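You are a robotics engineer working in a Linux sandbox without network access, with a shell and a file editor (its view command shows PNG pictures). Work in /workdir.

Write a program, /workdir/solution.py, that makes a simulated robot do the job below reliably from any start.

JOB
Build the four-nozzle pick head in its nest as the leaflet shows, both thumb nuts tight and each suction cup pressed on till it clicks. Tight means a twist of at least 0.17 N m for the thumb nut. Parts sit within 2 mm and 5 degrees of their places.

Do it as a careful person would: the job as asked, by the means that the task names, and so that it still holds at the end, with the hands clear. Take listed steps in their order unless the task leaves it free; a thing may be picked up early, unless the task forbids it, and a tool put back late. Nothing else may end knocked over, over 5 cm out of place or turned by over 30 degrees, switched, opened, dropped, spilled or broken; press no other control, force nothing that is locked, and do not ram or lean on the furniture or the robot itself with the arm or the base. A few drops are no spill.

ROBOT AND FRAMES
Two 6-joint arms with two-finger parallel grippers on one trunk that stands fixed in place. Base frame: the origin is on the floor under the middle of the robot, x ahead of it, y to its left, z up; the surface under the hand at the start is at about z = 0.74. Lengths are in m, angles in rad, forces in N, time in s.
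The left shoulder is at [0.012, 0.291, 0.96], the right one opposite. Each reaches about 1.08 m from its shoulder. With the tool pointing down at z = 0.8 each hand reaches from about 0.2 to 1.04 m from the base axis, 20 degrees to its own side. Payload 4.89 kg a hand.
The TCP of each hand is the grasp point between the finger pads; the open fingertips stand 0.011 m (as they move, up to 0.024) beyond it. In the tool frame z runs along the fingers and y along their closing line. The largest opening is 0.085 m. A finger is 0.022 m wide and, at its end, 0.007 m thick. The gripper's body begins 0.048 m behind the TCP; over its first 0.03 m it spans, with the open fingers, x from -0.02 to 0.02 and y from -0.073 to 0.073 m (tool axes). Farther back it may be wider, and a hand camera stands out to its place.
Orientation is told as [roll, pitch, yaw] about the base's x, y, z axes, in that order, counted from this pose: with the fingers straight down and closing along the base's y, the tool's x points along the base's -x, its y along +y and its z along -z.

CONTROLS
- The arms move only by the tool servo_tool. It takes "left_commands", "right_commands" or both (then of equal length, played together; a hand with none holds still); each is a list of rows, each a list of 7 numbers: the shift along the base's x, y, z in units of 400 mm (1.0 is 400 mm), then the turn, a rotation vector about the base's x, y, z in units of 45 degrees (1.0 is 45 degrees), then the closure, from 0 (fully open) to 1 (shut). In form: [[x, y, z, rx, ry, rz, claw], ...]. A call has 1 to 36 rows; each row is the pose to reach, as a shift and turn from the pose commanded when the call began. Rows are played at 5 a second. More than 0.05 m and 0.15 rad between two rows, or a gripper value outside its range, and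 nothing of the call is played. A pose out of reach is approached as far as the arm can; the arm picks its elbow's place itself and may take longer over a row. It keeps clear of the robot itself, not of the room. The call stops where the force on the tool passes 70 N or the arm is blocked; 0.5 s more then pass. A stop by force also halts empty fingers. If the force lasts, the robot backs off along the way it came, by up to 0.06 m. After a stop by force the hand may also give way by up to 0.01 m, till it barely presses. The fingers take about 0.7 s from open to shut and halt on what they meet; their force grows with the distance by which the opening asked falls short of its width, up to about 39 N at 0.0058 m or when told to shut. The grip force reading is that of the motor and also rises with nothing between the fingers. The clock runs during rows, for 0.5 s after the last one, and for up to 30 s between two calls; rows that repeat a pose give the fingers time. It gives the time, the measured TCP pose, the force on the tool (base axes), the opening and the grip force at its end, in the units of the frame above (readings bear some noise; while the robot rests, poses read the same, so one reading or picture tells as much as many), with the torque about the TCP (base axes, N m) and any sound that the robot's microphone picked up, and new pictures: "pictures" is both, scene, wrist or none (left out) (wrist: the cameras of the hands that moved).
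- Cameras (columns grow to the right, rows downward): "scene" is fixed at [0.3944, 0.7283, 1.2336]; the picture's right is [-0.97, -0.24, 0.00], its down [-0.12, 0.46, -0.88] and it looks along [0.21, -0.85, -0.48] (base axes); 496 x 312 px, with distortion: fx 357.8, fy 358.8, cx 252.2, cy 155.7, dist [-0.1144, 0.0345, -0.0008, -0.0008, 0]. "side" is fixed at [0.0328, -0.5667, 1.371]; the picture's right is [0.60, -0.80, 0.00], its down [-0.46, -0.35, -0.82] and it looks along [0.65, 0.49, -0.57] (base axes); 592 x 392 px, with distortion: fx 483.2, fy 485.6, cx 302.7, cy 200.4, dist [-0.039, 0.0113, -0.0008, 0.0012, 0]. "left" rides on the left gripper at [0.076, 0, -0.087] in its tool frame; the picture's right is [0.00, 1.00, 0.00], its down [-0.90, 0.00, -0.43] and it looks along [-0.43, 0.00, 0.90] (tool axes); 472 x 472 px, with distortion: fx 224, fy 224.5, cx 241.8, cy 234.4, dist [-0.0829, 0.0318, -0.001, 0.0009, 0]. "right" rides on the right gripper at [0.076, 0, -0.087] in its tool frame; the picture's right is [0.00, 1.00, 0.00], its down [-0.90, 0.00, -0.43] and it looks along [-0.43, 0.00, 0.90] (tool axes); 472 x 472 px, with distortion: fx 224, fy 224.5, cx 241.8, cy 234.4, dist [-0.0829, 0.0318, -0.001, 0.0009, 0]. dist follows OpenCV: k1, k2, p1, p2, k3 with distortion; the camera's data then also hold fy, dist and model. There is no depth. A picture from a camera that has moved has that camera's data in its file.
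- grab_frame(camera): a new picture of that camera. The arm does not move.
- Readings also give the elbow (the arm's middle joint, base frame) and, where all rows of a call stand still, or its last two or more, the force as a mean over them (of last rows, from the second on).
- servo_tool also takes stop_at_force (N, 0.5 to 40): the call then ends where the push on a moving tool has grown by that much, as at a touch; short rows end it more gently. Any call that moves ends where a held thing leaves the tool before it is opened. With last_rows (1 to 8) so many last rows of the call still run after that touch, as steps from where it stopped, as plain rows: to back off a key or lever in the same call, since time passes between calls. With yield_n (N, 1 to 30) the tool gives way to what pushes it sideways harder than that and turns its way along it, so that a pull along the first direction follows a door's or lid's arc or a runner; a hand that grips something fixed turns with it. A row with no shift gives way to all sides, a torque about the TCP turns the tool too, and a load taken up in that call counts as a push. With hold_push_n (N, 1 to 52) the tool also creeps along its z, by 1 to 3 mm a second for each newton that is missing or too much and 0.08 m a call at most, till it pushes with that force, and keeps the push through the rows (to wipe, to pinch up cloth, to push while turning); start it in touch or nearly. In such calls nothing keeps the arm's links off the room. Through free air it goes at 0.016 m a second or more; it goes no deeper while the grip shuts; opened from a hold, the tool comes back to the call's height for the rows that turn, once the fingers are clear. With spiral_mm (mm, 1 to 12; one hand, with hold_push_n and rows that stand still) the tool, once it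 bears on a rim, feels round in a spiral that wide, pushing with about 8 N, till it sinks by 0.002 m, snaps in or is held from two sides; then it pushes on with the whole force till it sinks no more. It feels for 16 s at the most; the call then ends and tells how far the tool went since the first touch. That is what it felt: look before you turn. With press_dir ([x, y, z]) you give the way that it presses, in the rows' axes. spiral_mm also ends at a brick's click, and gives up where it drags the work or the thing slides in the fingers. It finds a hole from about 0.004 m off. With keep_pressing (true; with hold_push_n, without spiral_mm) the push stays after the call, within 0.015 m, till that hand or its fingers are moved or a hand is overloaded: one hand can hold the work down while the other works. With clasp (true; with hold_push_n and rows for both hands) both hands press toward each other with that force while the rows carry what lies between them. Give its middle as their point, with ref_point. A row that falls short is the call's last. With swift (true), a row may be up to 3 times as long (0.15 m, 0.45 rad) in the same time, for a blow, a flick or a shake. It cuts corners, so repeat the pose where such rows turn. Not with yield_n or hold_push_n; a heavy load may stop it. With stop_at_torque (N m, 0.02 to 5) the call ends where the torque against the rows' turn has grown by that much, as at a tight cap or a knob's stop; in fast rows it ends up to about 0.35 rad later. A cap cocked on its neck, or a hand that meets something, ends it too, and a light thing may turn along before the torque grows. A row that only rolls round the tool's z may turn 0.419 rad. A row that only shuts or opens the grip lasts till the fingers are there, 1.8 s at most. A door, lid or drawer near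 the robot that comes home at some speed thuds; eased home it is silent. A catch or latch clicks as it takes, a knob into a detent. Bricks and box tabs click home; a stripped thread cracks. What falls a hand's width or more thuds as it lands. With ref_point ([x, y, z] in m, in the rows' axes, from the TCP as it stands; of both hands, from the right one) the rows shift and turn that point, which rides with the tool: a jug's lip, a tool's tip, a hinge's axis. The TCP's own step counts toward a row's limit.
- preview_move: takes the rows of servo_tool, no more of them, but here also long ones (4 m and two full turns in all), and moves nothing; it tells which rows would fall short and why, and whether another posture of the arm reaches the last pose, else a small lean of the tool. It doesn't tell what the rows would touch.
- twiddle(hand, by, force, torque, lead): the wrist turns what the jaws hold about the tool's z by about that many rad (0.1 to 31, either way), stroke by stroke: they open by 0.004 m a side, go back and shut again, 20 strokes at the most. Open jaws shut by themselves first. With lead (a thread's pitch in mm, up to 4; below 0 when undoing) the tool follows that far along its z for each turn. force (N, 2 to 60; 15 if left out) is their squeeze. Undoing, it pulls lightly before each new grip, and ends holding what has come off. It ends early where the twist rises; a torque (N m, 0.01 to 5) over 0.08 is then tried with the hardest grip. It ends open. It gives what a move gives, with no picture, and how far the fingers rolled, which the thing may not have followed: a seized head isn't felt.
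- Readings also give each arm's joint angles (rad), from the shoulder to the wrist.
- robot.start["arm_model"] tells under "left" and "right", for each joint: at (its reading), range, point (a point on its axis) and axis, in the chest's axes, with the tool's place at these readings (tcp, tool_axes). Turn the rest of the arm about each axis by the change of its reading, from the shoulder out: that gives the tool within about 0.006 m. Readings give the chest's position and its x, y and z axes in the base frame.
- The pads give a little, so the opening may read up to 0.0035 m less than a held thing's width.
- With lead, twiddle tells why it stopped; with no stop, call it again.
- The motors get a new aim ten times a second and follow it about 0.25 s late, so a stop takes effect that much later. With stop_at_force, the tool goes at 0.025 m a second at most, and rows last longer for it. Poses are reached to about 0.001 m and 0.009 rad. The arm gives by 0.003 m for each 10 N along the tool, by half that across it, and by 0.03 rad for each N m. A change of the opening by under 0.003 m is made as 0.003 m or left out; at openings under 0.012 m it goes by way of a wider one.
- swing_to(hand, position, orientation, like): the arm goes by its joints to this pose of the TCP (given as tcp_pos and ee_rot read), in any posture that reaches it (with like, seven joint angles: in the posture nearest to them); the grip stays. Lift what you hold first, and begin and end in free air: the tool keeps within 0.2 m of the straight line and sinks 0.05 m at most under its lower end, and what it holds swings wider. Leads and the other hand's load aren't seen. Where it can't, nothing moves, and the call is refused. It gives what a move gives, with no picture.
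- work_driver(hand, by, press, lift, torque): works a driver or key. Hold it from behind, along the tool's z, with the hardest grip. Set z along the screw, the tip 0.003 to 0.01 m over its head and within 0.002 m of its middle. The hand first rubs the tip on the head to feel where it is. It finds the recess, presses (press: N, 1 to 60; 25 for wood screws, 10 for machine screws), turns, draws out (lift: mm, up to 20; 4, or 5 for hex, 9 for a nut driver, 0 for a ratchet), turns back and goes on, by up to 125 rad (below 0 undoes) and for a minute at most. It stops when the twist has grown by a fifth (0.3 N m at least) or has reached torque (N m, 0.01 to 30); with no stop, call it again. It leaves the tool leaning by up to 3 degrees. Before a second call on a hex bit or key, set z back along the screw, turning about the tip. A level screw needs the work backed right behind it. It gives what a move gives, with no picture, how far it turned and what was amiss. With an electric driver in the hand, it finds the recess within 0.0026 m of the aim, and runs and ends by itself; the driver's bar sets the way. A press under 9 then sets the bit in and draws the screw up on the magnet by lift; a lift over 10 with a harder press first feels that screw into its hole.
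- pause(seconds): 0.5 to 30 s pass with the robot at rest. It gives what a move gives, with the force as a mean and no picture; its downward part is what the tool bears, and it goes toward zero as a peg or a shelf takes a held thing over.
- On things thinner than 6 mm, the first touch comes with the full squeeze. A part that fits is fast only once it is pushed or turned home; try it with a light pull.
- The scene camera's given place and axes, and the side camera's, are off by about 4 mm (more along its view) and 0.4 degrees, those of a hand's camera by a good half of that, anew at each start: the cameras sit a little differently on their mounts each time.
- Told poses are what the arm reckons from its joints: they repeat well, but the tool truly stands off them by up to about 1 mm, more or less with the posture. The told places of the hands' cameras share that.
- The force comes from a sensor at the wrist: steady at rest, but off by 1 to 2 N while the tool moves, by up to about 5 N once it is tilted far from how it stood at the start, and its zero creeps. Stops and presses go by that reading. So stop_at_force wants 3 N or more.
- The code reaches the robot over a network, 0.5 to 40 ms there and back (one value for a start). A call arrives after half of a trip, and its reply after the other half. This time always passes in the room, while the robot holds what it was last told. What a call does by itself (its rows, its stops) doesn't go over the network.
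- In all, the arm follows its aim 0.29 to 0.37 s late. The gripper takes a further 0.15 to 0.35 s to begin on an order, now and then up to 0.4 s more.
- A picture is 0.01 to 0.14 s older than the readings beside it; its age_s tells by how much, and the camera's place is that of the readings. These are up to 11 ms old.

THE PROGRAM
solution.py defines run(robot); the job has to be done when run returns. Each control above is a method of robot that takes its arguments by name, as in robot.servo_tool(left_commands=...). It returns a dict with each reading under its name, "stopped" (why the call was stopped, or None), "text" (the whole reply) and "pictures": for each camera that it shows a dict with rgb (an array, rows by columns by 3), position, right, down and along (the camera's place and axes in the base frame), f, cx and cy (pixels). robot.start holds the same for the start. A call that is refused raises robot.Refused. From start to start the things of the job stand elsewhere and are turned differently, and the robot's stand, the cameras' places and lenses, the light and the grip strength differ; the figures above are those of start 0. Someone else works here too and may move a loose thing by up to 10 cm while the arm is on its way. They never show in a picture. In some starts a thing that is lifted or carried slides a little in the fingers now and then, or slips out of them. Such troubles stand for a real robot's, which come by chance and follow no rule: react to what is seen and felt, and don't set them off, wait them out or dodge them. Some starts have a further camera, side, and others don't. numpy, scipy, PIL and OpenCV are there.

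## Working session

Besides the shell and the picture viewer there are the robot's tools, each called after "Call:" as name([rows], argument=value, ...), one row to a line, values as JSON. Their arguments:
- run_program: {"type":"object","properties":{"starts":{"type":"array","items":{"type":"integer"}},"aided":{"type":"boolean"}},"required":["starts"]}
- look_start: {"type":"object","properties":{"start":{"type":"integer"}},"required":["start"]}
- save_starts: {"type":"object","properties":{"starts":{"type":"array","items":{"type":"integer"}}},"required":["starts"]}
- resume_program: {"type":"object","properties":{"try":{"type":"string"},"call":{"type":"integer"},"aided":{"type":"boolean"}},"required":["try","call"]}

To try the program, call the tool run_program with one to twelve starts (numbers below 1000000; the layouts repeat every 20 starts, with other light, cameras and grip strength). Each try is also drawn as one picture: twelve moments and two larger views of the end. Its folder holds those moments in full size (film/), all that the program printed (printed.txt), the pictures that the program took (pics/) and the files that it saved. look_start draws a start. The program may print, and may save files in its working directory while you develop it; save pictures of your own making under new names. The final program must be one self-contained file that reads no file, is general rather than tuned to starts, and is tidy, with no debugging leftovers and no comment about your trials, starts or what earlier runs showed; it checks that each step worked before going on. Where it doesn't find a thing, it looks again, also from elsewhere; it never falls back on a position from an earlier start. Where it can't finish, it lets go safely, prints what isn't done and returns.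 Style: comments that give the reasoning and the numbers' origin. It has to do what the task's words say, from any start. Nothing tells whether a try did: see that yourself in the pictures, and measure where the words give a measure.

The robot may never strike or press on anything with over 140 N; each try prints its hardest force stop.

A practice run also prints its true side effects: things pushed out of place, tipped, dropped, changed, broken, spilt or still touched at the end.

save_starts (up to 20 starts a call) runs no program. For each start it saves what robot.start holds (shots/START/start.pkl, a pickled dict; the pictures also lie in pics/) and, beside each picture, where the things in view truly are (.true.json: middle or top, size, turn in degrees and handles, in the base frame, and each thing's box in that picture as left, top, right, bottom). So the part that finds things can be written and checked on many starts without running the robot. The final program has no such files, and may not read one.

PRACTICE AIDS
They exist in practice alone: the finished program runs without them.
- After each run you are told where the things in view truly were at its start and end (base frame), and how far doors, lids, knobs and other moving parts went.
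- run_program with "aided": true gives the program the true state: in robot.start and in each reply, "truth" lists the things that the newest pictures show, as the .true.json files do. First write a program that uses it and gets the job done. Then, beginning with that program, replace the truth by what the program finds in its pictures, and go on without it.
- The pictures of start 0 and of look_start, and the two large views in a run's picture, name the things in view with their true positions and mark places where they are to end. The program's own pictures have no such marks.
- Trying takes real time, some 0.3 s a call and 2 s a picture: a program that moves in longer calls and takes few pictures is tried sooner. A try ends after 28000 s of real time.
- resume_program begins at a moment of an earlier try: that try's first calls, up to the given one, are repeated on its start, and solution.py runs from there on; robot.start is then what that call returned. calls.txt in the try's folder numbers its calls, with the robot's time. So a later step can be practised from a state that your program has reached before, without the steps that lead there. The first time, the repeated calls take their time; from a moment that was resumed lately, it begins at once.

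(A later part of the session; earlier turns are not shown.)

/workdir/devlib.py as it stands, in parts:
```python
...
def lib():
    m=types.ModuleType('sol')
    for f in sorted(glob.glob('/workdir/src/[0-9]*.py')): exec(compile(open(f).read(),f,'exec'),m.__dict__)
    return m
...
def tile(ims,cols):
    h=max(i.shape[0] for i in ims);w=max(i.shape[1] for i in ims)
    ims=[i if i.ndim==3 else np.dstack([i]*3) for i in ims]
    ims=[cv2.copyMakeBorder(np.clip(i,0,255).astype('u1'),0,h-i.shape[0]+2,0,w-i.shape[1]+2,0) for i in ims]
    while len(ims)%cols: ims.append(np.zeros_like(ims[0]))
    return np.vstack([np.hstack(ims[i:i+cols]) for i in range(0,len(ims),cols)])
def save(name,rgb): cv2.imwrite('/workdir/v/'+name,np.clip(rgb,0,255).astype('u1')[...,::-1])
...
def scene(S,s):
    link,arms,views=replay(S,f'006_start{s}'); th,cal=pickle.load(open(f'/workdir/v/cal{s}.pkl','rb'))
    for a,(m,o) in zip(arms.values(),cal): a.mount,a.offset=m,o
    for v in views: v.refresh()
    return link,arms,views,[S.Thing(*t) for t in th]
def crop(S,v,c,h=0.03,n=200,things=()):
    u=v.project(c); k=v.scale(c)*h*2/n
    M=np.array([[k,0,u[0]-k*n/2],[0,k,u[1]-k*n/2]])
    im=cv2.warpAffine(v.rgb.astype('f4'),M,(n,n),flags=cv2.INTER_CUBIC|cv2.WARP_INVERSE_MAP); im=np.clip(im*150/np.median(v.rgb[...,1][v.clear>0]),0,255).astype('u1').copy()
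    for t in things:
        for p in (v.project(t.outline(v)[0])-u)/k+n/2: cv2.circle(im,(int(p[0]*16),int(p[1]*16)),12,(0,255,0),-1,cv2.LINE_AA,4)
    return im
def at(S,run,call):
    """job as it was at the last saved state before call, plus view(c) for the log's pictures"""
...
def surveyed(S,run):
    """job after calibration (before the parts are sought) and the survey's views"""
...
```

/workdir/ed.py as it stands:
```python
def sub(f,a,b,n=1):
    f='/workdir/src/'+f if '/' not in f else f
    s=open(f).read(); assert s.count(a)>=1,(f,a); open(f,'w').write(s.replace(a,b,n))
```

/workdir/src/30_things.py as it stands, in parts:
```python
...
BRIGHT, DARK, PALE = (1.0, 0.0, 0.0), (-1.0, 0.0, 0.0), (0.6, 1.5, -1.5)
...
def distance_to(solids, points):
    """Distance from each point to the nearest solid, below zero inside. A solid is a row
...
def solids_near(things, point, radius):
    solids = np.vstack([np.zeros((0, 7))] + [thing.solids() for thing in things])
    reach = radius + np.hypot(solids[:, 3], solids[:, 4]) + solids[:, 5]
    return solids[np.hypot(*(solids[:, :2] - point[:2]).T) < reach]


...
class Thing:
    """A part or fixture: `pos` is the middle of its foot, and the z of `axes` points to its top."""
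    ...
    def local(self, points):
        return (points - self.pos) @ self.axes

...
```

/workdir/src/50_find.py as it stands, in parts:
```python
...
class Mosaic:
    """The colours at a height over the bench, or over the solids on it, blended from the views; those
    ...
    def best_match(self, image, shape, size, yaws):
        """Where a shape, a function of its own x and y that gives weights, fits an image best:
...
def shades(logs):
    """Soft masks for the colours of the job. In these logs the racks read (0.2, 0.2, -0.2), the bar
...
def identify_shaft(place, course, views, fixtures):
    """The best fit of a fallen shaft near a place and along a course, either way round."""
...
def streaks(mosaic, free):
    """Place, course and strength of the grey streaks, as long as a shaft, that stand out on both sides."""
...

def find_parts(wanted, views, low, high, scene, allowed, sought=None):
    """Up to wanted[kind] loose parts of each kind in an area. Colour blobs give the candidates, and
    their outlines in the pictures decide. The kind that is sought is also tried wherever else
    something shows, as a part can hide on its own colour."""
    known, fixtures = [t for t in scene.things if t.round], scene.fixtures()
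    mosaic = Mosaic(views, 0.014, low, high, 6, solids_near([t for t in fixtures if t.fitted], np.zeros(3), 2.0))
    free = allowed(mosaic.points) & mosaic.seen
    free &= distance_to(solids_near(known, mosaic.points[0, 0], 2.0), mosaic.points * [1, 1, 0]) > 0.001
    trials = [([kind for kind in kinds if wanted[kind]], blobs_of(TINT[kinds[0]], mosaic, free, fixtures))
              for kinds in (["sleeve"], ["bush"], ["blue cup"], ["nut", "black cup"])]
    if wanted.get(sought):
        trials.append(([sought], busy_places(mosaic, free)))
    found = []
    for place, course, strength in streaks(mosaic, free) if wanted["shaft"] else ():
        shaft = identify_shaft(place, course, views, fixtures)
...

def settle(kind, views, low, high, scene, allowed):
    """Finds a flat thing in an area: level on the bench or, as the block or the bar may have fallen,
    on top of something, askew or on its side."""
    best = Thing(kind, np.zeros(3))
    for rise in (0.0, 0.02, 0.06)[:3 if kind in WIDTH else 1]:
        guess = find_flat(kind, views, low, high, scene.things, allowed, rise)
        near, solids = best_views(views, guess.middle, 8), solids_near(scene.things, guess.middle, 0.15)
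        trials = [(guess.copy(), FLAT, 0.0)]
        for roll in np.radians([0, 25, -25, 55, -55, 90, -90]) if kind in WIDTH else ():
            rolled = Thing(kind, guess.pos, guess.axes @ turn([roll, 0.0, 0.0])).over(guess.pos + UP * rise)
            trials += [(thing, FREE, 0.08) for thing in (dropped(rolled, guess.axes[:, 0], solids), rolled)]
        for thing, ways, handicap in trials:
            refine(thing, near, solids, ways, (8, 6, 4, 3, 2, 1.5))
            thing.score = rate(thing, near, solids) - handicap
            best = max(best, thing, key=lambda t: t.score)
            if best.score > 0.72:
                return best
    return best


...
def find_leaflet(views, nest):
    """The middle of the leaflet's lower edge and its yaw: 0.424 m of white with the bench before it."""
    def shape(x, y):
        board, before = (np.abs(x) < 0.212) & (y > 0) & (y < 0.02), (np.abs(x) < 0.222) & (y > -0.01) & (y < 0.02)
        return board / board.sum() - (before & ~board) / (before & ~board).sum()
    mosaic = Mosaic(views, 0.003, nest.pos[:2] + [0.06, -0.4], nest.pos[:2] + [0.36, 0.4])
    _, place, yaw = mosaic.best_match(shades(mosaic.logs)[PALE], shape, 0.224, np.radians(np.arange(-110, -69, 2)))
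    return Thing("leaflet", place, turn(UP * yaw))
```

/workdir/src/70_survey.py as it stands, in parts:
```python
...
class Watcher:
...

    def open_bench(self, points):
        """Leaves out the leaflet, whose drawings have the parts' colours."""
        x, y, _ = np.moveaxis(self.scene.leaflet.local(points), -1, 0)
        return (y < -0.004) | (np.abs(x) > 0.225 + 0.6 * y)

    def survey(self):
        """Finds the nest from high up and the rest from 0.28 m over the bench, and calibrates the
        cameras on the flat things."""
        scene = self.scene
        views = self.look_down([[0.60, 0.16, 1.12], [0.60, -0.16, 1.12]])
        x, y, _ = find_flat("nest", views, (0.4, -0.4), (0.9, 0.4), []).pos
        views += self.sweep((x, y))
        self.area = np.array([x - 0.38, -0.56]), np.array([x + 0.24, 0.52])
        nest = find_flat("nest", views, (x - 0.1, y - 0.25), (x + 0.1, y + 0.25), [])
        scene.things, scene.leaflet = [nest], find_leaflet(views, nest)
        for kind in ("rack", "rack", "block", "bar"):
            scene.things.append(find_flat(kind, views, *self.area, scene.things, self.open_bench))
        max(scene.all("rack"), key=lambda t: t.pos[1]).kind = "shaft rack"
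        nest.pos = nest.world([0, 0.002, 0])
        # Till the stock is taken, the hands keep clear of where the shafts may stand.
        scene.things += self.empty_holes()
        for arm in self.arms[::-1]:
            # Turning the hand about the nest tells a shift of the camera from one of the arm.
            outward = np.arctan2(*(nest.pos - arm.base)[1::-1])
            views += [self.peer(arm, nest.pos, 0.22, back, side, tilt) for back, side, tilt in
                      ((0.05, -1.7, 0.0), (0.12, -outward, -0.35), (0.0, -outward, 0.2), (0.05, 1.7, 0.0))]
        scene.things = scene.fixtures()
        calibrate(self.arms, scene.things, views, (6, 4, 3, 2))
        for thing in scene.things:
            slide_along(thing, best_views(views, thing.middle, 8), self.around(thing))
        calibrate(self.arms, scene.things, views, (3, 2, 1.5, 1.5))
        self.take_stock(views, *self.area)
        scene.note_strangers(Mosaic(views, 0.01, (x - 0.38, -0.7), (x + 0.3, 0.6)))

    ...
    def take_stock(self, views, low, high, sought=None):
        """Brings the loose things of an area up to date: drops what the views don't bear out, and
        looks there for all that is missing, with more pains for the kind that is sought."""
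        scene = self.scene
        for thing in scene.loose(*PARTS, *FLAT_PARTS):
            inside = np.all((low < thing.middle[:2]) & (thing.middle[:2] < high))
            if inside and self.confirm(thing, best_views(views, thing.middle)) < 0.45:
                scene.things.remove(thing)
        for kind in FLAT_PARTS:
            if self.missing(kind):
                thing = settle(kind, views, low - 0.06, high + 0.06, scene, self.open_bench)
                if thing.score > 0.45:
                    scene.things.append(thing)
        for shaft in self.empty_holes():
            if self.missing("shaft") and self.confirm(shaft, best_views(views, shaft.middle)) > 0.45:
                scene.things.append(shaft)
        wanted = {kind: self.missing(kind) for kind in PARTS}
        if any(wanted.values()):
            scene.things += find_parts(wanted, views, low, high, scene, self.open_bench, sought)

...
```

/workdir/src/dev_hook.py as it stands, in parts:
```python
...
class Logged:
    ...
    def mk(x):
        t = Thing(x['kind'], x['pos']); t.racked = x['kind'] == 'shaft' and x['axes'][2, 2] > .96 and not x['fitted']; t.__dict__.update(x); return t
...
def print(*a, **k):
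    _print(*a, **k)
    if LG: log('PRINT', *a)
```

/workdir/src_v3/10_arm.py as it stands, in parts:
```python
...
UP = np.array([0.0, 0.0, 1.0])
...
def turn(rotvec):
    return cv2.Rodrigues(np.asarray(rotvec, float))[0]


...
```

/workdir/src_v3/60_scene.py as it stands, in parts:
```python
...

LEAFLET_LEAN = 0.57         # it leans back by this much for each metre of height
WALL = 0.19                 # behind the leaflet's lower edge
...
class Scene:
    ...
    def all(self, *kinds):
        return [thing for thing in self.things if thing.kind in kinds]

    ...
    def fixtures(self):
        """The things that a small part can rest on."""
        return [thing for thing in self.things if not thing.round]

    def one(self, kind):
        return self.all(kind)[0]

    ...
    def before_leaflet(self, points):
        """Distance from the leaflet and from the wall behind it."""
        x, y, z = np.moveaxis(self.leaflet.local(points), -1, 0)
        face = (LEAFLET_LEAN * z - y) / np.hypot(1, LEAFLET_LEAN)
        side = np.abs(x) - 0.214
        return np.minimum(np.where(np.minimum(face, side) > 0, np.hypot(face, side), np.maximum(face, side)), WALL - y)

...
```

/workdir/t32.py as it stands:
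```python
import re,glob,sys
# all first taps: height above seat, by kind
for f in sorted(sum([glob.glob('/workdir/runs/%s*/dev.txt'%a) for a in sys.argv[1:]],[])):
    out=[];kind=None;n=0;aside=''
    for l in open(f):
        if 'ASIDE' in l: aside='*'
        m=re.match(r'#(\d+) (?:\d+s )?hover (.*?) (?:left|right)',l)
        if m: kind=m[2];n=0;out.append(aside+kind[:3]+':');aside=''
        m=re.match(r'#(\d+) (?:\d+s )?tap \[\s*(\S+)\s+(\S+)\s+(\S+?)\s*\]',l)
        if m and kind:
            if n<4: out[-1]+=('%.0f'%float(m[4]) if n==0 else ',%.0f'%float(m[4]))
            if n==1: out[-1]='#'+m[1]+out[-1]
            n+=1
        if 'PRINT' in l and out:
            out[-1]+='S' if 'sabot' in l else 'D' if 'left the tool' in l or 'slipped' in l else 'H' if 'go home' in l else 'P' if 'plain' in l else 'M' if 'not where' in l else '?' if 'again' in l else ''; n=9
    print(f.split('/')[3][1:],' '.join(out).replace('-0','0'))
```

View /workdir/v/a.png

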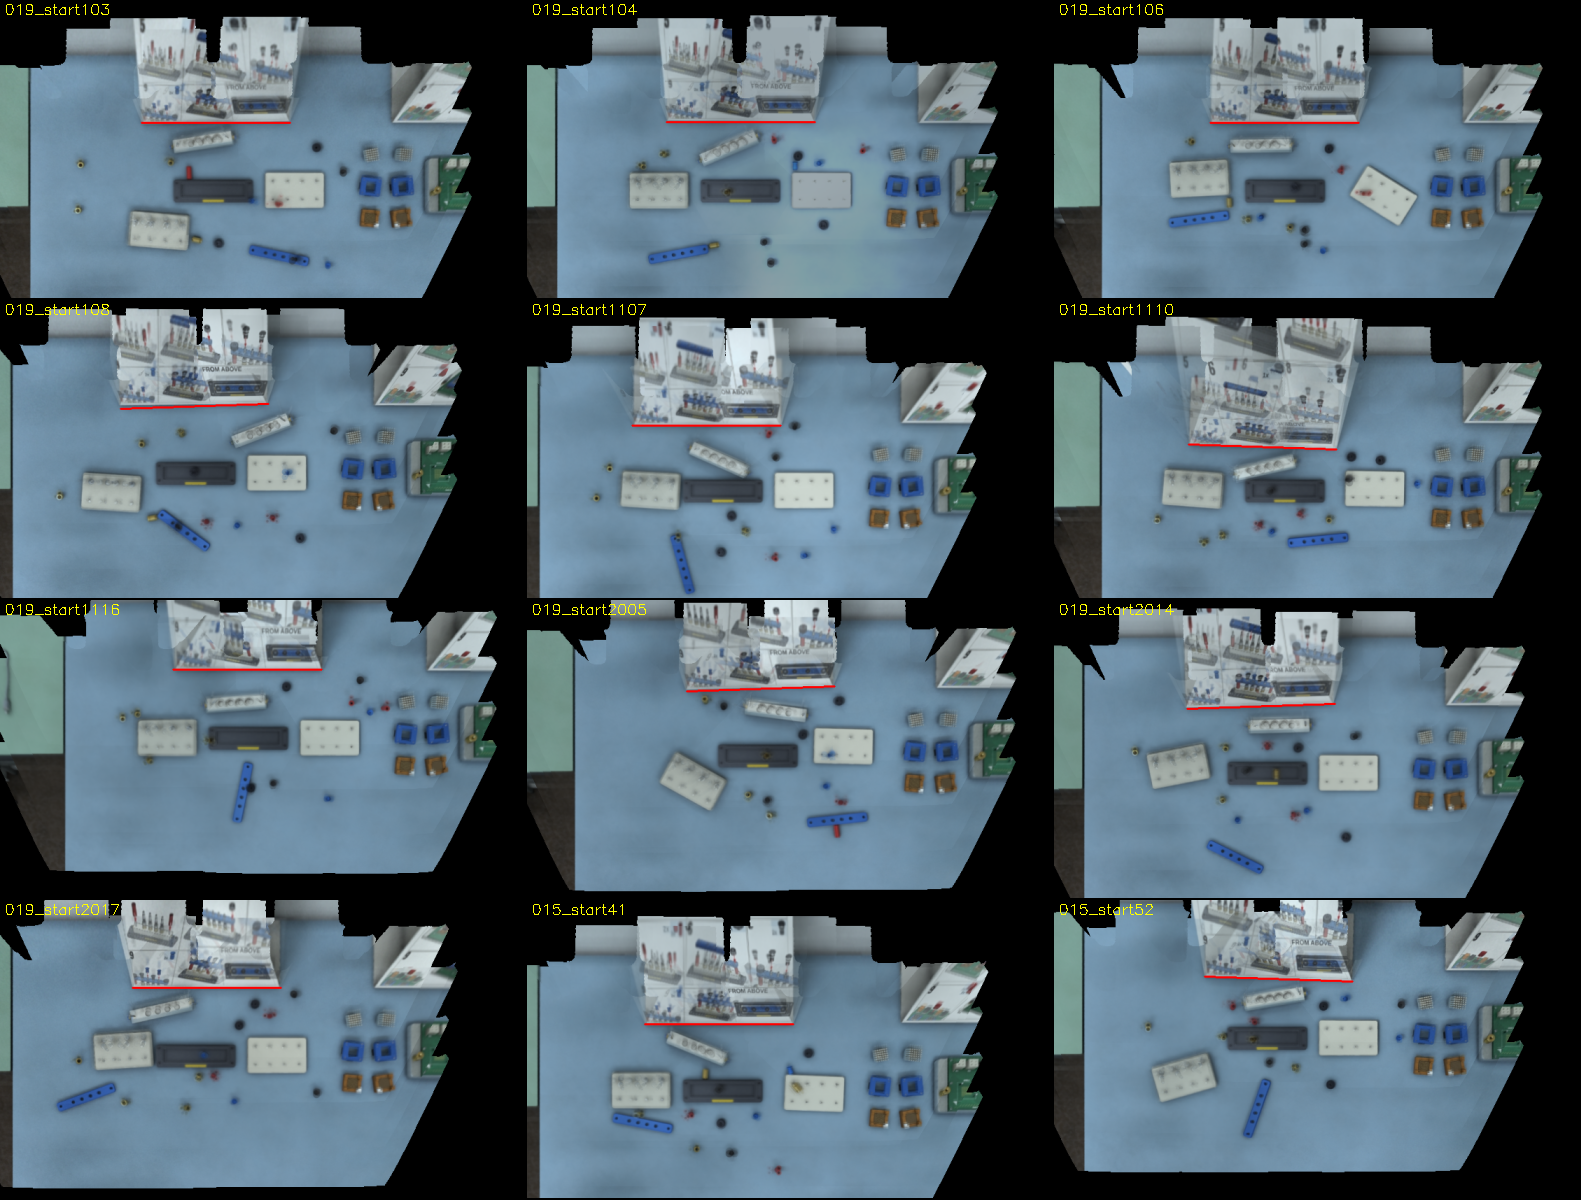

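```bash
cd /workdir && cat t28.py; cat > t39.py <<'E'
from devlib import *
S=lib(); ims=[]
for lo,hi in ((149,155),(190,196),(241,252),(346,362)):
    job,views,L=at(S,'019_start2005',lo); vs=views(lo,hi)[-4:]; print([v.call for v in vs])
    sc=job.scene; fx=sc.fixtures(); c=np.array([.69,-.04]); low,high=c-.1,c+.1
    m=S.Mosaic(vs,0.014,low,high,6,S.solids_near([t for t in fx if t.fitted],np.zeros(3),2.))
    known=[t for t in sc.things if t.round]
    free=job.open_bench(m.points)&m.seen
    free&=S.distance_to(S.solids_near(known,m.points[0,0],2.),m.points*[1,1,0])>0.001
    im=np.exp(np.dstack([m.logs[...,0]+m.logs[...,1]-.25,m.logs[...,0],m.logs[...,0]+m.logs[...,2]+.15]))*140
    ims.append(cv2.resize(np.clip(im,0,255)[::-1,::-1].astype('u1'),(400,400),interpolation=cv2.INTER_CUBIC))
    found=[]
    for place,course,st in S.streaks(m,free):
        t=S.identify_shaft(place,course,vs,fx); print(place,round(np.degrees(course)),round(st,2),'->',t.middle,t.axis,round(t.score,2)); found.append(t)
    ims+=[crop(S,v,np.array([.69,-.04,.76]),.08,400,found) for v in vs[:3]]
save('a.png',tile(ims,4))
E
python3 t39.py
```

```text
from devlib import *
import time,sys
S=lib()
for n in cases(sys.argv[1]):
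    job,vs,x=case(S,n); p=x['place']; sc=job.scene; t=time.process_time(); kind=x['kind']
    if kind=='block': sc.things.remove(sc.one('block'))
    old=list(sc.things); PARTS=dict(S.PARTS)
    job.missing=lambda k:(S.PARTS.get(k,1)-len(sc.all(k))) if k==kind or k not in('shaft','nut','blue cup','bar') else 0
    job.take_stock(vs,p[:2]-.15,p[:2]+.15,kind)
    key=kind.split()[-1]; tr=[y for y in x['after'] if key in y['name'].split()[-1] and np.abs(np.array(y['centre'])[:2]-p[:2]).max()<.16]
    out=[]
    for th in sc.things:
        if th not in old:
            mid=th.middle if th.kind!='block' else th.world([0,0,.037])
            d,y=min([(np.linalg.norm(mid-y['centre']),y['tilt']) for y in tr] or [(1,0)])
            out.append('%s %.2f t%.0f'%(th.kind,th.score,np.degrees(np.arccos(th.axis[2])))+('*%.1f/%d'%(d*1000,y) if d<.015 else ' FALSE' if th.kind==kind!='nut' else ' ?'))
    print(n,[(y['tilt']) for y in x['new']],' | '.join(out),'lost',[t.kind for t in old if t not in sc.things],'%.1fs'%(time.process_time()-t))
[149, 151, 153, 155]
[ 0.696 -0.036  0.788] 90 0.82 -> [ 0.7006 -0.0463  0.7785] [ 0.0151 -0.9997 -0.0183] 0.3
[ 0.726 -0.124  0.754] 90 0.5 -> [ 0.7202 -0.1147  0.7712] [-0.0033 -1.      0.0001] 0.0
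[ 0.696 -0.012  0.788] 90 0.47 -> [ 0.6944 -0.0203  0.7913] [ 0.1615 -0.9102 -0.3815] 0.28
[0.604 0.046 0.754] 144 0.46 -> [0.6064 0.0475 0.7647] [-0.7711  0.5443  0.3304] 0.09
[ 0.726 -0.14   0.754] 90 0.39 -> [ 0.7177 -0.1361  0.7711] [0.0321 0.9233 0.3827] 0.0
[0.59  0.058 0.754] 135 0.38 -> [0.5948 0.054  0.7593] [ 0.7073 -0.707   0.0006] 0.0
[0.722 0.026 0.754] 0 0.36 -> [0.71   0.0231 0.7782] [ 0.9901 -0.0697 -0.1215] 0.19
[0.7   0.026 0.754] 0 0.35 -> [0.7133 0.0221 0.7744] [ 0.9993 -0.0122  0.0365] 0.0
[190, 192, 194, 196]
[ 0.646 -0.038  0.754] 171 0.77 -> [ 0.6517 -0.0413  0.7476] [-0.9509  0.0979 -0.2935] 0.0
[0.604 0.046 0.754] 144 0.45 -> [0.6053 0.0481 0.7646] [-0.7908  0.5554  0.2574] 0.06
[ 0.696 -0.036  0.788] 90 0.39 -> [ 0.705  -0.0458  0.7751] [-0.0043  0.9984  0.0557] 0.0
[0.59  0.058 0.754] 135 0.39 -> [0.5943 0.0543 0.7599] [ 0.7142 -0.6992  0.0326] 0.0
[ 0.696 -0.014  0.788] 90 0.35 -> [ 0.7026 -0.0197  0.7759] [-0.0737 -0.9793  0.1884] 0.0
[ 0.726 -0.124  0.754] 90 0.35 -> [ 0.7196 -0.1129  0.7723] [-0.0023  1.     -0.0004] 0.0
[244, 246, 248, 250]
[ 0.638 -0.038  0.754] 171 0.52 -> [ 0.652  -0.039   0.7472] [ 0.9847 -0.1538  0.0824] 0.0
[0.604 0.046 0.754] 144 0.51 -> [0.605  0.0476 0.7604] [ 0.815  -0.5773 -0.051 ] 0.0
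[ 0.69  -0.028  0.788] 99 0.5 -> [ 0.6928 -0.0271  0.783 ] [ 0.0534 -0.9376  0.3435] 0.0
[0.69  0.004 0.788] 90 0.47 -> [ 0.6916 -0.0083  0.7737] [ 0.0023 -1.      0.0013] 0.0
[0.702 0.002 0.788] 72 0.43 -> [0.7053 0.0016 0.7797] [-0.3417 -0.934   0.1045] 0.14
[ 0.618 -0.034  0.754] 171 0.39 -> [ 0.6223 -0.0334  0.7453] [ 0.9549 -0.1793  0.2366] 0.0
[0.704 0.02  0.788] 153 0.38 -> [0.7064 0.018  0.7784] [ 0.9134 -0.2915 -0.2842] 0.15
[355, 357, 359, 361]
[0.602 0.046 0.754] 144 0.69 -> [0.6034 0.0461 0.7593] [-0.8751  0.4837  0.0124] 0.0
[0.73  0.    0.754] 90 0.48 -> [ 0.7193 -0.0085  0.7736] [ 0.003  -1.     -0.0027] 0.0
[ 0.654 -0.038  0.754] 0 0.46 -> [ 0.6498 -0.0386  0.7513] [-0.9741  0.0227 -0.2252] 0.37
[0.726 0.018 0.754] 99 0.46 -> [0.7137 0.0188 0.7804] [-0.2086  0.9487  0.2376] 0.04
[0.688 0.004 0.754] 90 0.45 -> [ 0.6915 -0.0075  0.7743] [ 0.0003 -1.     -0.0075] 0.0
[0.706 0.002 0.788] 117 0.44 -> [ 0.7073 -0.0004  0.7899] [ 0.5733 -0.7352 -0.3617] 0.2
[ 0.636 -0.038  0.754] 171 0.43 -> [ 0.6387 -0.0353  0.7451] [ 0.9861 -0.1094  0.1247] 0.14
[ 0.696 -0.038  0.788] 90 0.43 -> [ 0.7053 -0.04    0.7814] [-0.0584 -0.9983  0.    ] 0.17
[0.692 0.02  0.788] 54 0.41 -> [0.6878 0.0079 0.7833] [-0.5569 -0.7125  0.4268] 0.23
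[ 0.73  -0.09   0.754] 90 0.4 -> [ 0.7195 -0.1003  0.773 ] [-0.0022 -1.      0.0065] 0.0
[0.648 0.056 0.754] 63 0.37 -> [0.6471 0.0579 0.7573] [0.491  0.8705 0.0321] 0.0
[ 0.618 -0.036  0.754] 171 0.35 -> [ 0.631  -0.0325  0.7468] [ 0.946  -0.2383  0.2199] 0.03
```

View /workdir/v/a.png

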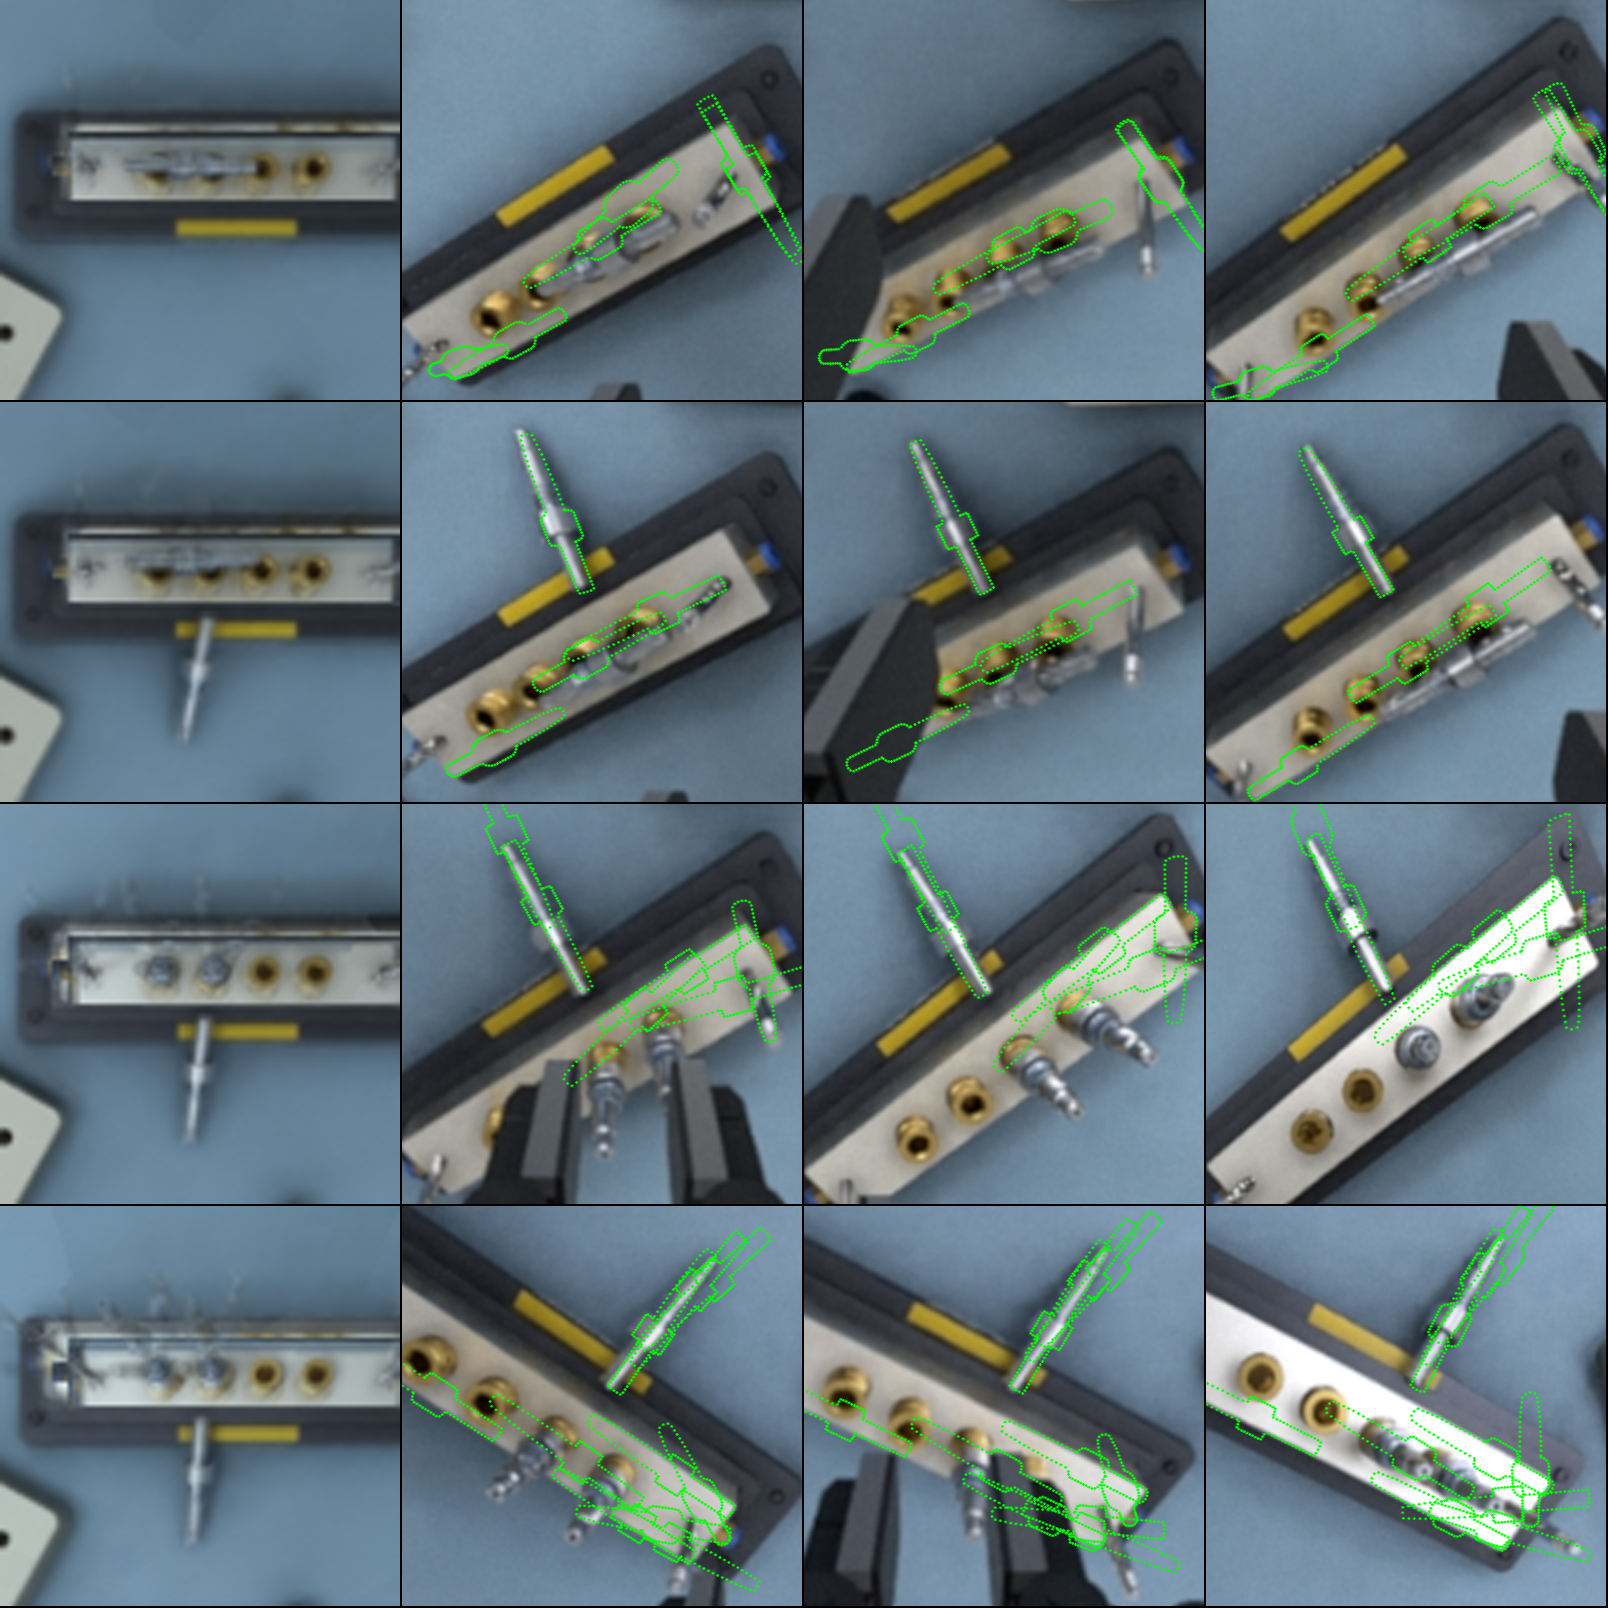

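```bash
cd /workdir && for d in runs/01[3469]_*; do echo -n "$(basename $d) steps=$(grep -c '==== STEP' $d/dev.txt) : "; awk '/hover/{k=$4" "$5} /left the tool|slipped/{printf "%s; ", k}' $d/dev.txt; echo; done 2>/dev/null; time python3 t28.py 'shaft*' | cut -c1-200; cat t30.py
```

```text
013_start0 steps=18 : 
013_start1 steps=18 : bush left; sleeve right; 
013_start15 steps=5 : 
013_start9 steps=18 : bush left; 
014_start1009 steps=1 : 
014_start1011 steps=12 : 
014_start1012 steps=12 : 
014_start1017 steps= : 
014_start1018 steps=1 : 
014_start1019 steps=9 : 
014_start22 steps=18 : bush left; bush left; nut right; 
014_start27 steps= : 
014_start30 steps=1 : block left; 
014_start33 steps=18 : bar right; 
014_start35 steps=18 : bush left; bush left; sleeve right; nut right; 
014_start36 steps= : 
016_start103 steps=8 : 
016_start104 steps=6 : 
016_start105 steps=6 : 
016_start106 steps=8 : 
016_start108 steps=6 : 
016_start1107 steps=2 : block left; 
016_start1110 steps=6 : 
016_start1113 steps=1 : 
016_start1116 steps=7 : bush left; 
016_start114 steps=6 : 
019_start103 steps=18 : bush left; shaft left; 
019_start104 steps=18 : 
019_start106 steps=18 : bush right; 
019_start108 steps=18 : bush left; 
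019_start1107 steps=18 : bush left; bar left; 
019_start1110 steps=18 : shaft left; 
019_start1116 steps=18 : 
019_start2005 steps=9 : shaft right; 
019_start2014 steps=18 : 
019_start2017 steps=18 : 
shaft_41_055 [90] shaft 0.48 t90*0.8/90 lost [] 7.1s
shaft_41_069 [91] shaft 0.90 t90*1.0/91 | shaft 0.57 t90*0.7/90 lost [] 7.0s
shaft_41_083 [0] shaft 0.79 t90*1.2/91 | shaft 0.65 t0*0.5/0 | shaft 0.39 t0 FALSE lost [] 6.3s
shaft_41_097 [90, 80] shaft 0.75 t81*1.1/80 | shaft 0.66 t90*2.9/90 | shaft 0.46 t90*1.7/81 | shaft 0.46 t0 FALSE | black cup 0.45 t109 ? lost ['black cup'] 12.9s
shaft_44_055 [99] shaft 0.82 t100*1.7/99 lost [] 1.4s
shaft_44_069 [90] shaft 0.85 t90*1.7/90 | shaft 0.82 t99*1.8/99 lost [] 1.8s
shaft_44_083 [93] shaft 0.82 t99*1.4/99 | shaft 0.68 t93*1.1/93 | shaft 0.43 t0 FALSE lost [] 5.5s
shaft_44_097 [90] shaft 0.88 t90*1.7/90 | shaft 0.81 t99*1.6/99 | shaft 0.68 t93*1.2/93 | sleeve 0.64 t0 ? | shaft 0.63 t90*1.6/90 | bush 0.59 t0 ? lost ['sleeve', 'bush'] 2.7s
shaft_47_055 [90] shaft 0.66 t90*0.6/90 lost [] 0.9s
shaft_47_069 [112] shaft 0.69 t90*1.7/90 | shaft 0.46 t116*0.6/112 lost [] 4.5s
shaft_47_083 [90] shaft 0.87 t90*0.6/90 | shaft 0.68 t0 FALSE | shaft 0.53 t90*0.7/90 lost [] 7.3s
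shaft_47_097 [93] shaft 0.62 t90*1.4/90 | shaft 0.49 t94*1.0/93 | shaft 0.48 t113*0.7/112 | shaft 0.44 t0 FALSE lost [] 5.7s
shaft_52_055 [90] shaft 0.60 t90*0.8/90 lost [] 1.4s
shaft_52_069 [72] shaft 0.53 t90*0.9/90 | shaft 0.52 t74*1.5/72 lost [] 4.6s
shaft_52_083 [90] shaft 0.70 t0 FALSE | shaft 0.65 t90*1.2/90 | shaft 0.56 t73*1.7/72 lost [] 4.0s
shaft_52_097 [90] black cup 0.82 t0*14.9/90 | shaft 0.61 t90*1.1/90 | shaft 0.59 t90*1.0/90 | shaft 0.53 t90*0.6/90 | shaft 0.45 t90 FALSE lost ['black cup'] 6.5s
shaft_56_055 [] shaft 0.63 t0*0.4/0 lost [] 0.1s
shaft_56_069 [90] shaft 0.60 t0 FALSE | shaft 0.82 t92*1.4/90 lost [] 1.6s
shaft_56_083 [] shaft 0.62 t0*0.4/0 | shaft 0.61 t0*0.4/0 | shaft 0.51 t0 FALSE lost [] 4.7s
shaft_56_097 [90, 79] shaft 0.53 t0 FALSE | shaft 0.59 t0 FALSE | shaft 0.84 t90*1.4/90 | shaft 0.80 t77*1.4/79 lost ['nut'] 1.4s
shaft_57_055 [95] shaft 0.53 t0 FALSE lost [] 7.6s
shaft_57_069 [90] shaft 0.83 t90*0.7/90 | shaft 0.46 t89*12.5/95 lost [] 1.9s
shaft_57_083 [99, 89] shaft 0.71 t90*1.0/90 | shaft 0.50 t0 FALSE | shaft 0.50 t0 FALSE lost [] 5.8s
shaft_57_097 [90, 99] shaft 0.80 t92*1.3/90 | shaft 0.56 t90*2.2/90 | shaft 0.47 t0 FALSE | shaft 0.44 t0*11.3/99 lost [] 6.6s
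shaft_58_055 [82] shaft 0.46 t84*1.5/82 lost [] 6.1s
shaft_58_069 [90] shaft 0.74 t90*1.2/90 | shaft 0.53 t0 FALSE lost [] 5.8s
shaft_58_083 [78, 90] shaft 0.67 t77*0.5/78 | shaft 0.59 t90*0.4/90 | shaft 0.42 t84*0.8/82 lost [] 6.6s
shaft_58_097 [90] shaft 0.62 t90*0.8/90 | shaft 0.60 t90*0.8/90 | shaft 0.58 t79*0.6/78 | shaft 0.43 t0 FALSE lost [] 7.4s
shaft_65_055 [90] shaft 0.73 t90*1.2/90 lost [] 1.5s
shaft_65_070 [86] shaft 0.84 t87*1.3/86 | bush 0.75 t0 ? | shaft 0.74 t90*1.3/90 lost ['bush'] 1.5s
shaft_65_084 [90, 90] bush 0.80 t0 ? | shaft 0.68 t90*1.3/90 | shaft 0.66 t91*1.7/90 | shaft 0.47 t0 FALSE lost ['bush'] 6.4s
shaft_65_098 [88, 90] bush 0.82 t0 ? | shaft 0.82 t88*1.1/88 | shaft 0.62 t90*1.3/90 | shaft 0.62 t91*1.6/90 | shaft 0.45 t0 FALSE lost ['bush'] 6.6s
# planner on drop cases: what would be done next, with ideal execution
from devlib import *
import time,sys
S=lib()
for n in cases(sys.argv[1]):
    job,vs,x=case(S,n); p=x['place']; sc=job.scene; t=time.process_time(); kind=x['kind']
    if kind=='block': sc.things.remove(sc.one('block'))
    old=list(sc.things); real=job.missing
    job.missing=lambda k:(S.PARTS.get(k,1)-len(sc.all(k))) if k==kind or k not in('shaft','nut','blue cup','bar') else 0
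    job.take_stock(vs,p[:2]-.15,p[:2]+.15,kind)
    new=[th for th in sc.things if th not in old and th.kind==kind]
    if not new: print(n,'none'); continue
    out=[]; t1=time.process_time()
    for th in sc.loose(kind):
        if th is not new[0]: sc.things.remove(th)
    nest=sc.one('nest')
    if kind!='block':
        b=sc.one('block'); b.pos=nest.world(S.UP*S.NEST_FLOOR); b.axes=nest.axes; b.fitted=True
        for th in job.near(b,0.004):
            if th is not new[0]: sc.things.remove(th)
        if new[0] in job.near(b,0.0) or (kind=='bar' and S.distance_to(b.solids(),new[0].corners()).min()<0.003): print(n,'(in nest)'); continue
    def insp(t): t.views=[1]
    def pick(m): sc.things.remove(m.thing)
    def deliver(m):
        m.target.score=1; t1=np.degrees(np.arcsin(-m.grip[1][2,0])); t2=np.degrees(np.arcsin(-m.axes[2,0])); b1=np.degrees(np.arcsin(m.grip[1][2,1])); b2=np.degrees(np.arcsin(m.axes[2,1]))
        tg=m.target
        if not tg.round and not tg.upright: tg=S.Thing(tg.kind,np.append(tg.middle[:2],S.BENCH),S.turn(S.UP*tg.yaw)); tg.score=1
        sc.things.append(tg)
        out.append('%s%s:%s(%d>%d b%d>%d w%d%s)%s'%('' if m.target.fitted else '*',m.thing.kind[:3],m.arm.side[0],round(t1),round(t2),round(b1),round(b2),m.width*1000,'' if m.target.upright else ' lay','!' if m.opening-m.width<0.008 else ''))
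    def search(*a): raise SystemExit('search')
    def shove(th): 
        pl=S.plan_shove(sc,job.arms,th); raise SystemExit('shove %s'%(pl and ((pl[2][0]-pl[1][0])*1000).round(),))
    job.inspect,job.pick,job.deliver,job.search,job.search_all,job.shove=insp,pick,deliver,search,search,shove
    step=[s for s in S.STEPS if s[0]==kind][0]
    try: r=job.fit(*step)
    except SystemExit as e: r=e
    th=new[0]
    print(n,'z%.0f t%.0f s%.2f'%((th.middle[2]-.74)*1000,np.degrees(np.arccos(th.axis[2])),th.score),r,' '.join(out),'%.0f+%.0fs'%(t1-t,time.process_time()-t1))
real	2m32.857s
user	2m32.803s
sys	0m0.135s
```

```bash
cd /workdir && cp -r src src_v4 && grep -n "leaflet" src/*.py devlib.py t8.py t32.py | cut -c1-190; cat ed.py
```

```text
src/30_things.py:55:# yellow label lies toward -y. The leaflet's origin is the middle of its lower edge.
src/50_find.py:349:def find_leaflet(views, nest):
src/50_find.py:350:    """The middle of the leaflet's lower edge and its yaw: 0.424 m of white with the bench before it."""
src/50_find.py:356:    return Thing("leaflet", place, turn(UP * yaw))
src/60_scene.py:6:WALL = 0.19                 # behind the leaflet's lower edge
src/60_scene.py:27:        self.things, self.leaflet = [], None
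src/60_scene.py:48:    def before_leaflet(self, points):
src/60_scene.py:49:        """Distance from the leaflet and from the wall behind it."""
src/60_scene.py:50:        x, y, z = np.moveaxis(self.leaflet.local(points), -1, 0)
src/60_scene.py:59:        odd = (np.hypot(mosaic.logs[..., 1], mosaic.logs[..., 2]) > 0.15) & ~known & (self.before_leaflet(mosaic.points) > 0.012)
src/60_scene.py:86:        return min(beside, np.min(self.before_leaflet(points) - doubt) - 0.003, 0.012)
src/60_scene.py:90:        x, y, z = self.leaflet.local(points).T
src/65_plan.py:170:            if distance_to(fixed, path).min() > -0.0005 and scene.before_leaflet(path).min() > 0.03:
src/65_plan.py:194:        clear = np.minimum(distance_to(solids, grid[:, None] + body).min(1), scene.before_leaflet(grid) - 0.1)
src/70_survey.py:41:        if self.scene.leaflet:
src/70_survey.py:72:        """Leaves out the leaflet, whose drawings have the parts' colours."""
src/70_survey.py:73:        x, y, _ = np.moveaxis(self.scene.leaflet.local(points), -1, 0)
src/70_survey.py:85:        scene.things, scene.leaflet = [nest], find_leaflet(views, nest)
src/80_job.py:5:# The leaflet's steps in their order: the part, its place along the block and the height of its foot
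src/80_job.py:339:        """Carries out one step of the leaflet. Returns whether it is done."""
src/dev_hook.py:21:             things=[dict(t.__dict__, views=[]) for t in job.scene.things], leaflet=job.scene.leaflet.__dict__, strange=job.scene.strange)
src/dev_hook.py:28:    job.area = d['area']; job.scene.things = [mk(x) for x in d['things']]; job.scene.leaflet = mk(d['leaflet']); job.scene.strange = d['strange']
devlib.py:57:    job.area=st['area']; job.scene.things=[mk(x) for x in st['things']]; job.scene.leaflet=mk(st['leaflet']); job.scene.strange=st['strange']
devlib.py:82:    d=dict(things=[dict(t.__dict__,views=[]) for t in job.scene.things],leaflet=job.scene.leaflet.__dict__,strange=job.scene.strange,area=job.area,
devlib.py:92:    job.area=st['area']; job.scene.things=[mk(x) for x in st['things']]; job.scene.leaflet=mk(st['leaflet']); job.scene.strange=st['strange']
t8.py:7:    job=S.Builder(link.robot); job.link=link; job.arms=list(arms.values()); sc=job.scene; sc.leaflet=leaf; sc.things=known
def sub(f,a,b,n=1):
    f='/workdir/src/'+f if '/' not in f else f
    s=open(f).read(); assert s.count(a)>=1,(f,a); open(f,'w').write(s.replace(a,b,n))
```

```bash
cd /workdir && python3 - <<'E'
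from ed import sub
sub('50_find.py','''def find_leaflet(views, nest):
    """The middle of the leaflet's lower edge and its yaw: 0.424 m of white with the bench before it."""''','''def find_leaflet(views, nest, right, left):
    """The middle of a leaflet's lower edge and its yaw: 0.424 m of white with the bench before it,
    behind the nest and between two limits beside it. What the views don't reach counts neither way."""''')
sub('50_find.py','''    mosaic = Mosaic(views, 0.003, nest.pos[:2] + [0.06, -0.4], nest.pos[:2] + [0.36, 0.4])
    _, place, yaw = mosaic.best_match(shades(mosaic.logs)[PALE], shape, 0.224, np.radians(np.arange(-110, -69, 2)))''','''    mosaic = Mosaic(views, 0.003, nest.pos[:2] + [0.06, right], nest.pos[:2] + [0.36, left])
    white = (shades(mosaic.logs)[PALE] - 0.3) * mosaic.seen
    _, place, yaw = mosaic.best_match(white, shape, 0.224, np.radians(np.arange(-110, -69, 2)))''')
sub('60_scene.py','self.things, self.leaflet = [], None','self.things, self.leaflets = [], []')
sub('60_scene.py','''    def before_leaflet(self, points):
        """Distance from the leaflet and from the wall behind it."""
        x, y, z = np.moveaxis(self.leaflet.local(points), -1, 0)
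        face = (LEAFLET_LEAN * z - y) / np.hypot(1, LEAFLET_LEAN)
        side = np.abs(x) - 0.214
        return np.minimum(np.where(np.minimum(face, side) > 0, np.hypot(face, side), np.maximum(face, side)), WALL - y)
''','''    def from_leaflets(self, points):
        """How far points are beside, behind and above each leaflet's lower edge."""
        x, y, z = np.moveaxis([leaflet.local(points) for leaflet in self.leaflets], -1, 0)
        return np.abs(x) - 0.214, y, z

    def before_leaflets(self, points):
        """Distance from the leaflets and from the wall behind them."""
        side, y, z = self.from_leaflets(points)
        face = (LEAFLET_LEAN * z - y) / np.hypot(1, LEAFLET_LEAN)
        return np.minimum(np.where(np.minimum(face, side) > 0, np.hypot(face, side), np.maximum(face, side)), WALL - y).min(0)

    def open_bench(self, points):
        """Leaves out the leaflets and what they cover in a view, as their drawings have the parts' colours."""
        side, y, _ = self.from_leaflets(points)
        return ((y < -0.004) | (side > 0.011 + 0.6 * y)).all(0)
''')
sub('60_scene.py','before_leaflet(mosaic','before_leaflets(mosaic'); sub('60_scene.py','before_leaflet(points)','before_leaflets(points)')
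sub('60_scene.py','''        x, y, z = self.leaflet.local(points).T
        lift = max(margin - z.min(), np.max(np.minimum((y + margin) / LEAFLET_LEAN, 0.29) - z,
                                            where=np.abs(x) < 0.214 + margin, initial=0))''','''        side, y, z = self.from_leaflets(points)
        lift = np.max(np.minimum((y + margin) / LEAFLET_LEAN, 0.29) - z, where=side < margin, initial=max(margin - z.min(), 0))''')
sub('60_scene.py',"WALL = 0.19                 # behind the leaflet's lower edge","WALL = 0.19                 # behind a leaflet's lower edge")
sub('60_scene.py',"# it leans back by this much","# a leaflet leans back by this much")
sub('65_plan.py','before_leaflet(path)','before_leaflets(path)'); sub('65_plan.py','before_leaflet(grid)','before_leaflets(grid)')
sub('70_survey.py','if self.scene.leaflet:','if self.scene.leaflets:')
sub('70_survey.py','''    def open_bench(self, points):
        """Leaves out the leaflet, whose drawings have the parts' colours."""
        x, y, _ = np.moveaxis(self.scene.leaflet.local(points), -1, 0)
        return (y < -0.004) | (np.abs(x) > 0.225 + 0.6 * y)

''','')
sub('70_survey.py','''        scene.things, scene.leaflet = [nest], find_leaflet(views, nest)
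''','''        # The job's own leaflet stands behind the nest, and that of another kit farther to the right.
        scene.things, scene.leaflets = [nest], [find_leaflet(views, nest, *limits) for limits in ((-0.4, 0.4), (-1.0, -0.42))]
''')
sub('70_survey.py','scene.things, self.open_bench))','scene.things, scene.open_bench))')
sub('70_survey.py','high + 0.06, scene, self.open_bench)','high + 0.06, scene)')
sub('70_survey.py','scene, self.open_bench, sought)','scene, sought)')
sub('50_find.py','def find_parts(wanted, views, low, high, scene, allowed, sought=None):','def find_parts(wanted, views, low, high, scene, sought=None):')
sub('50_find.py','free = allowed(mosaic.points) & mosaic.seen','free = scene.open_bench(mosaic.points) & mosaic.seen')
sub('50_find.py','def settle(kind, views, low, high, scene, allowed):','def settle(kind, views, low, high, scene):')
sub('50_find.py','scene.things, allowed, rise)','scene.things, scene.open_bench, rise)')
sub('30_things.py',"The leaflet's origin","A leaflet's origin")
sub('dev_hook.py','leaflet=job.scene.leaflet.__dict__','leaflet=[l.__dict__ for l in job.scene.leaflets]')
sub('dev_hook.py',"job.scene.leaflet = mk(d['leaflet'])","job.scene.leaflets = [mk(l) for l in d['leaflet']] if isinstance(d['leaflet'], list) else [mk(d['leaflet']), Thing('leaflet', job.scene.one('nest').pos + [.19, -.72, 0], turn(UP * -np.pi / 2))]")
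sub('./devlib.py',"job.scene.leaflet=mk(st['leaflet'])","job.scene.leaflets=[mk(l) for l in st['leaflet']] if isinstance(st['leaflet'],list) else [mk(st['leaflet']),S.Thing('leaflet',job.scene.one('nest').pos+[.19,-.72,0],S.turn(S.UP*-np.pi/2))]",5)
sub('./devlib.py',"leaflet=job.scene.leaflet.__dict__","leaflet=[l.__dict__ for l in job.scene.leaflets]")
sub('./t8.py','sc.leaflet=leaf','sc.leaflets=[leaf,S.Thing("leaflet",[t for t in known if t.kind=="nest"][0].pos+[.19,-.72,0],S.turn(S.UP*-np.pi/2))]')
sub('./t39.py','job.open_bench','sc.open_bench')
E
cat > t38.py <<'E'
from devlib import *
import sys
S=lib()
for run in sys.argv[1:]:
    job,views=surveyed(S,run); n=job.scene.one('nest').pos
    print(run,[((l.pos-n)[:2].round(3),round(np.degrees(l.yaw))) for l in job.scene.leaflets])
E
python3 t38.py 019_start103 019_start104 019_start106 019_start108 019_start1107 019_start1110 019_start1116 019_start2005 019_start2014 019_start2017 & python3 t38.py 015_start41 015_start52 015_start58 014_start22 014_start33 014_start35 014_start1011 014_start1019 013_start0 013_start9; wait
```

```text
019_start103 [(array([ 0.193, -0.008]), -90), (array([ 0.193, -0.72 ]), -90)]
019_start104 [(array([ 0.195, -0.002]), -90), (array([ 0.189, -0.718]), -90)]
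019_start106 [(array([0.193, 0.   ]), -90), (array([ 0.193, -0.72 ]), -90)]
019_start108 [(array([0.191, 0.004]), -88), (array([ 0.191, -0.716]), -90)]
019_start1107 [(array([0.185, 0.046]), -90), (array([ 0.193, -0.716]), -90)]
019_start1110 [(array([0.125, 0.064]), -92), (array([ 0.191, -0.718]), -90)]
019_start1116 [(array([0.195, 0.002]), -90), (array([ 0.193, -0.716]), -90)]
019_start2005 [(array([ 0.191, -0.008]), -88), (array([ 0.193, -0.72 ]), -90)]
019_start2014 [(array([0.191, 0.018]), -88), (array([ 0.195, -0.72 ]), -90)]
019_start2017 [(array([ 0.193, -0.032]), -90), (array([ 0.191, -0.722]), -90)]
015_start41 [(array([0.189, 0.01 ]), -90), (array([ 0.195, -0.716]), -90)]
015_start52 [(array([ 0.169, -0.032]), -92), (array([ 0.195, -0.722]), -90)]
015_start58 [(array([ 0.191, -0.   ]), -90), (array([ 0.191, -0.716]), -90)]
014_start22 [(array([ 0.193, -0.006]), -90), (array([ 0.189, -0.718]), -90)]
014_start33 [(array([ 0.181, -0.008]), -92), (array([ 0.191, -0.718]), -90)]
014_start35 [(array([ 0.187, -0.001]), -88), (array([ 0.195, -0.719]), -90)]
014_start1011 [(array([0.163, 0.062]), -86), (array([ 0.191, -0.716]), -90)]
014_start1019 [(array([0.189, 0.016]), -92), (array([ 0.191, -0.716]), -90)]
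013_start0 [(array([ 0.191, -0.002]), -90), (array([ 0.191, -0.722]), -90)]
013_start9 [(array([0.193, 0.002]), -90), (array([ 0.193, -0.72 ]), -90)]
```

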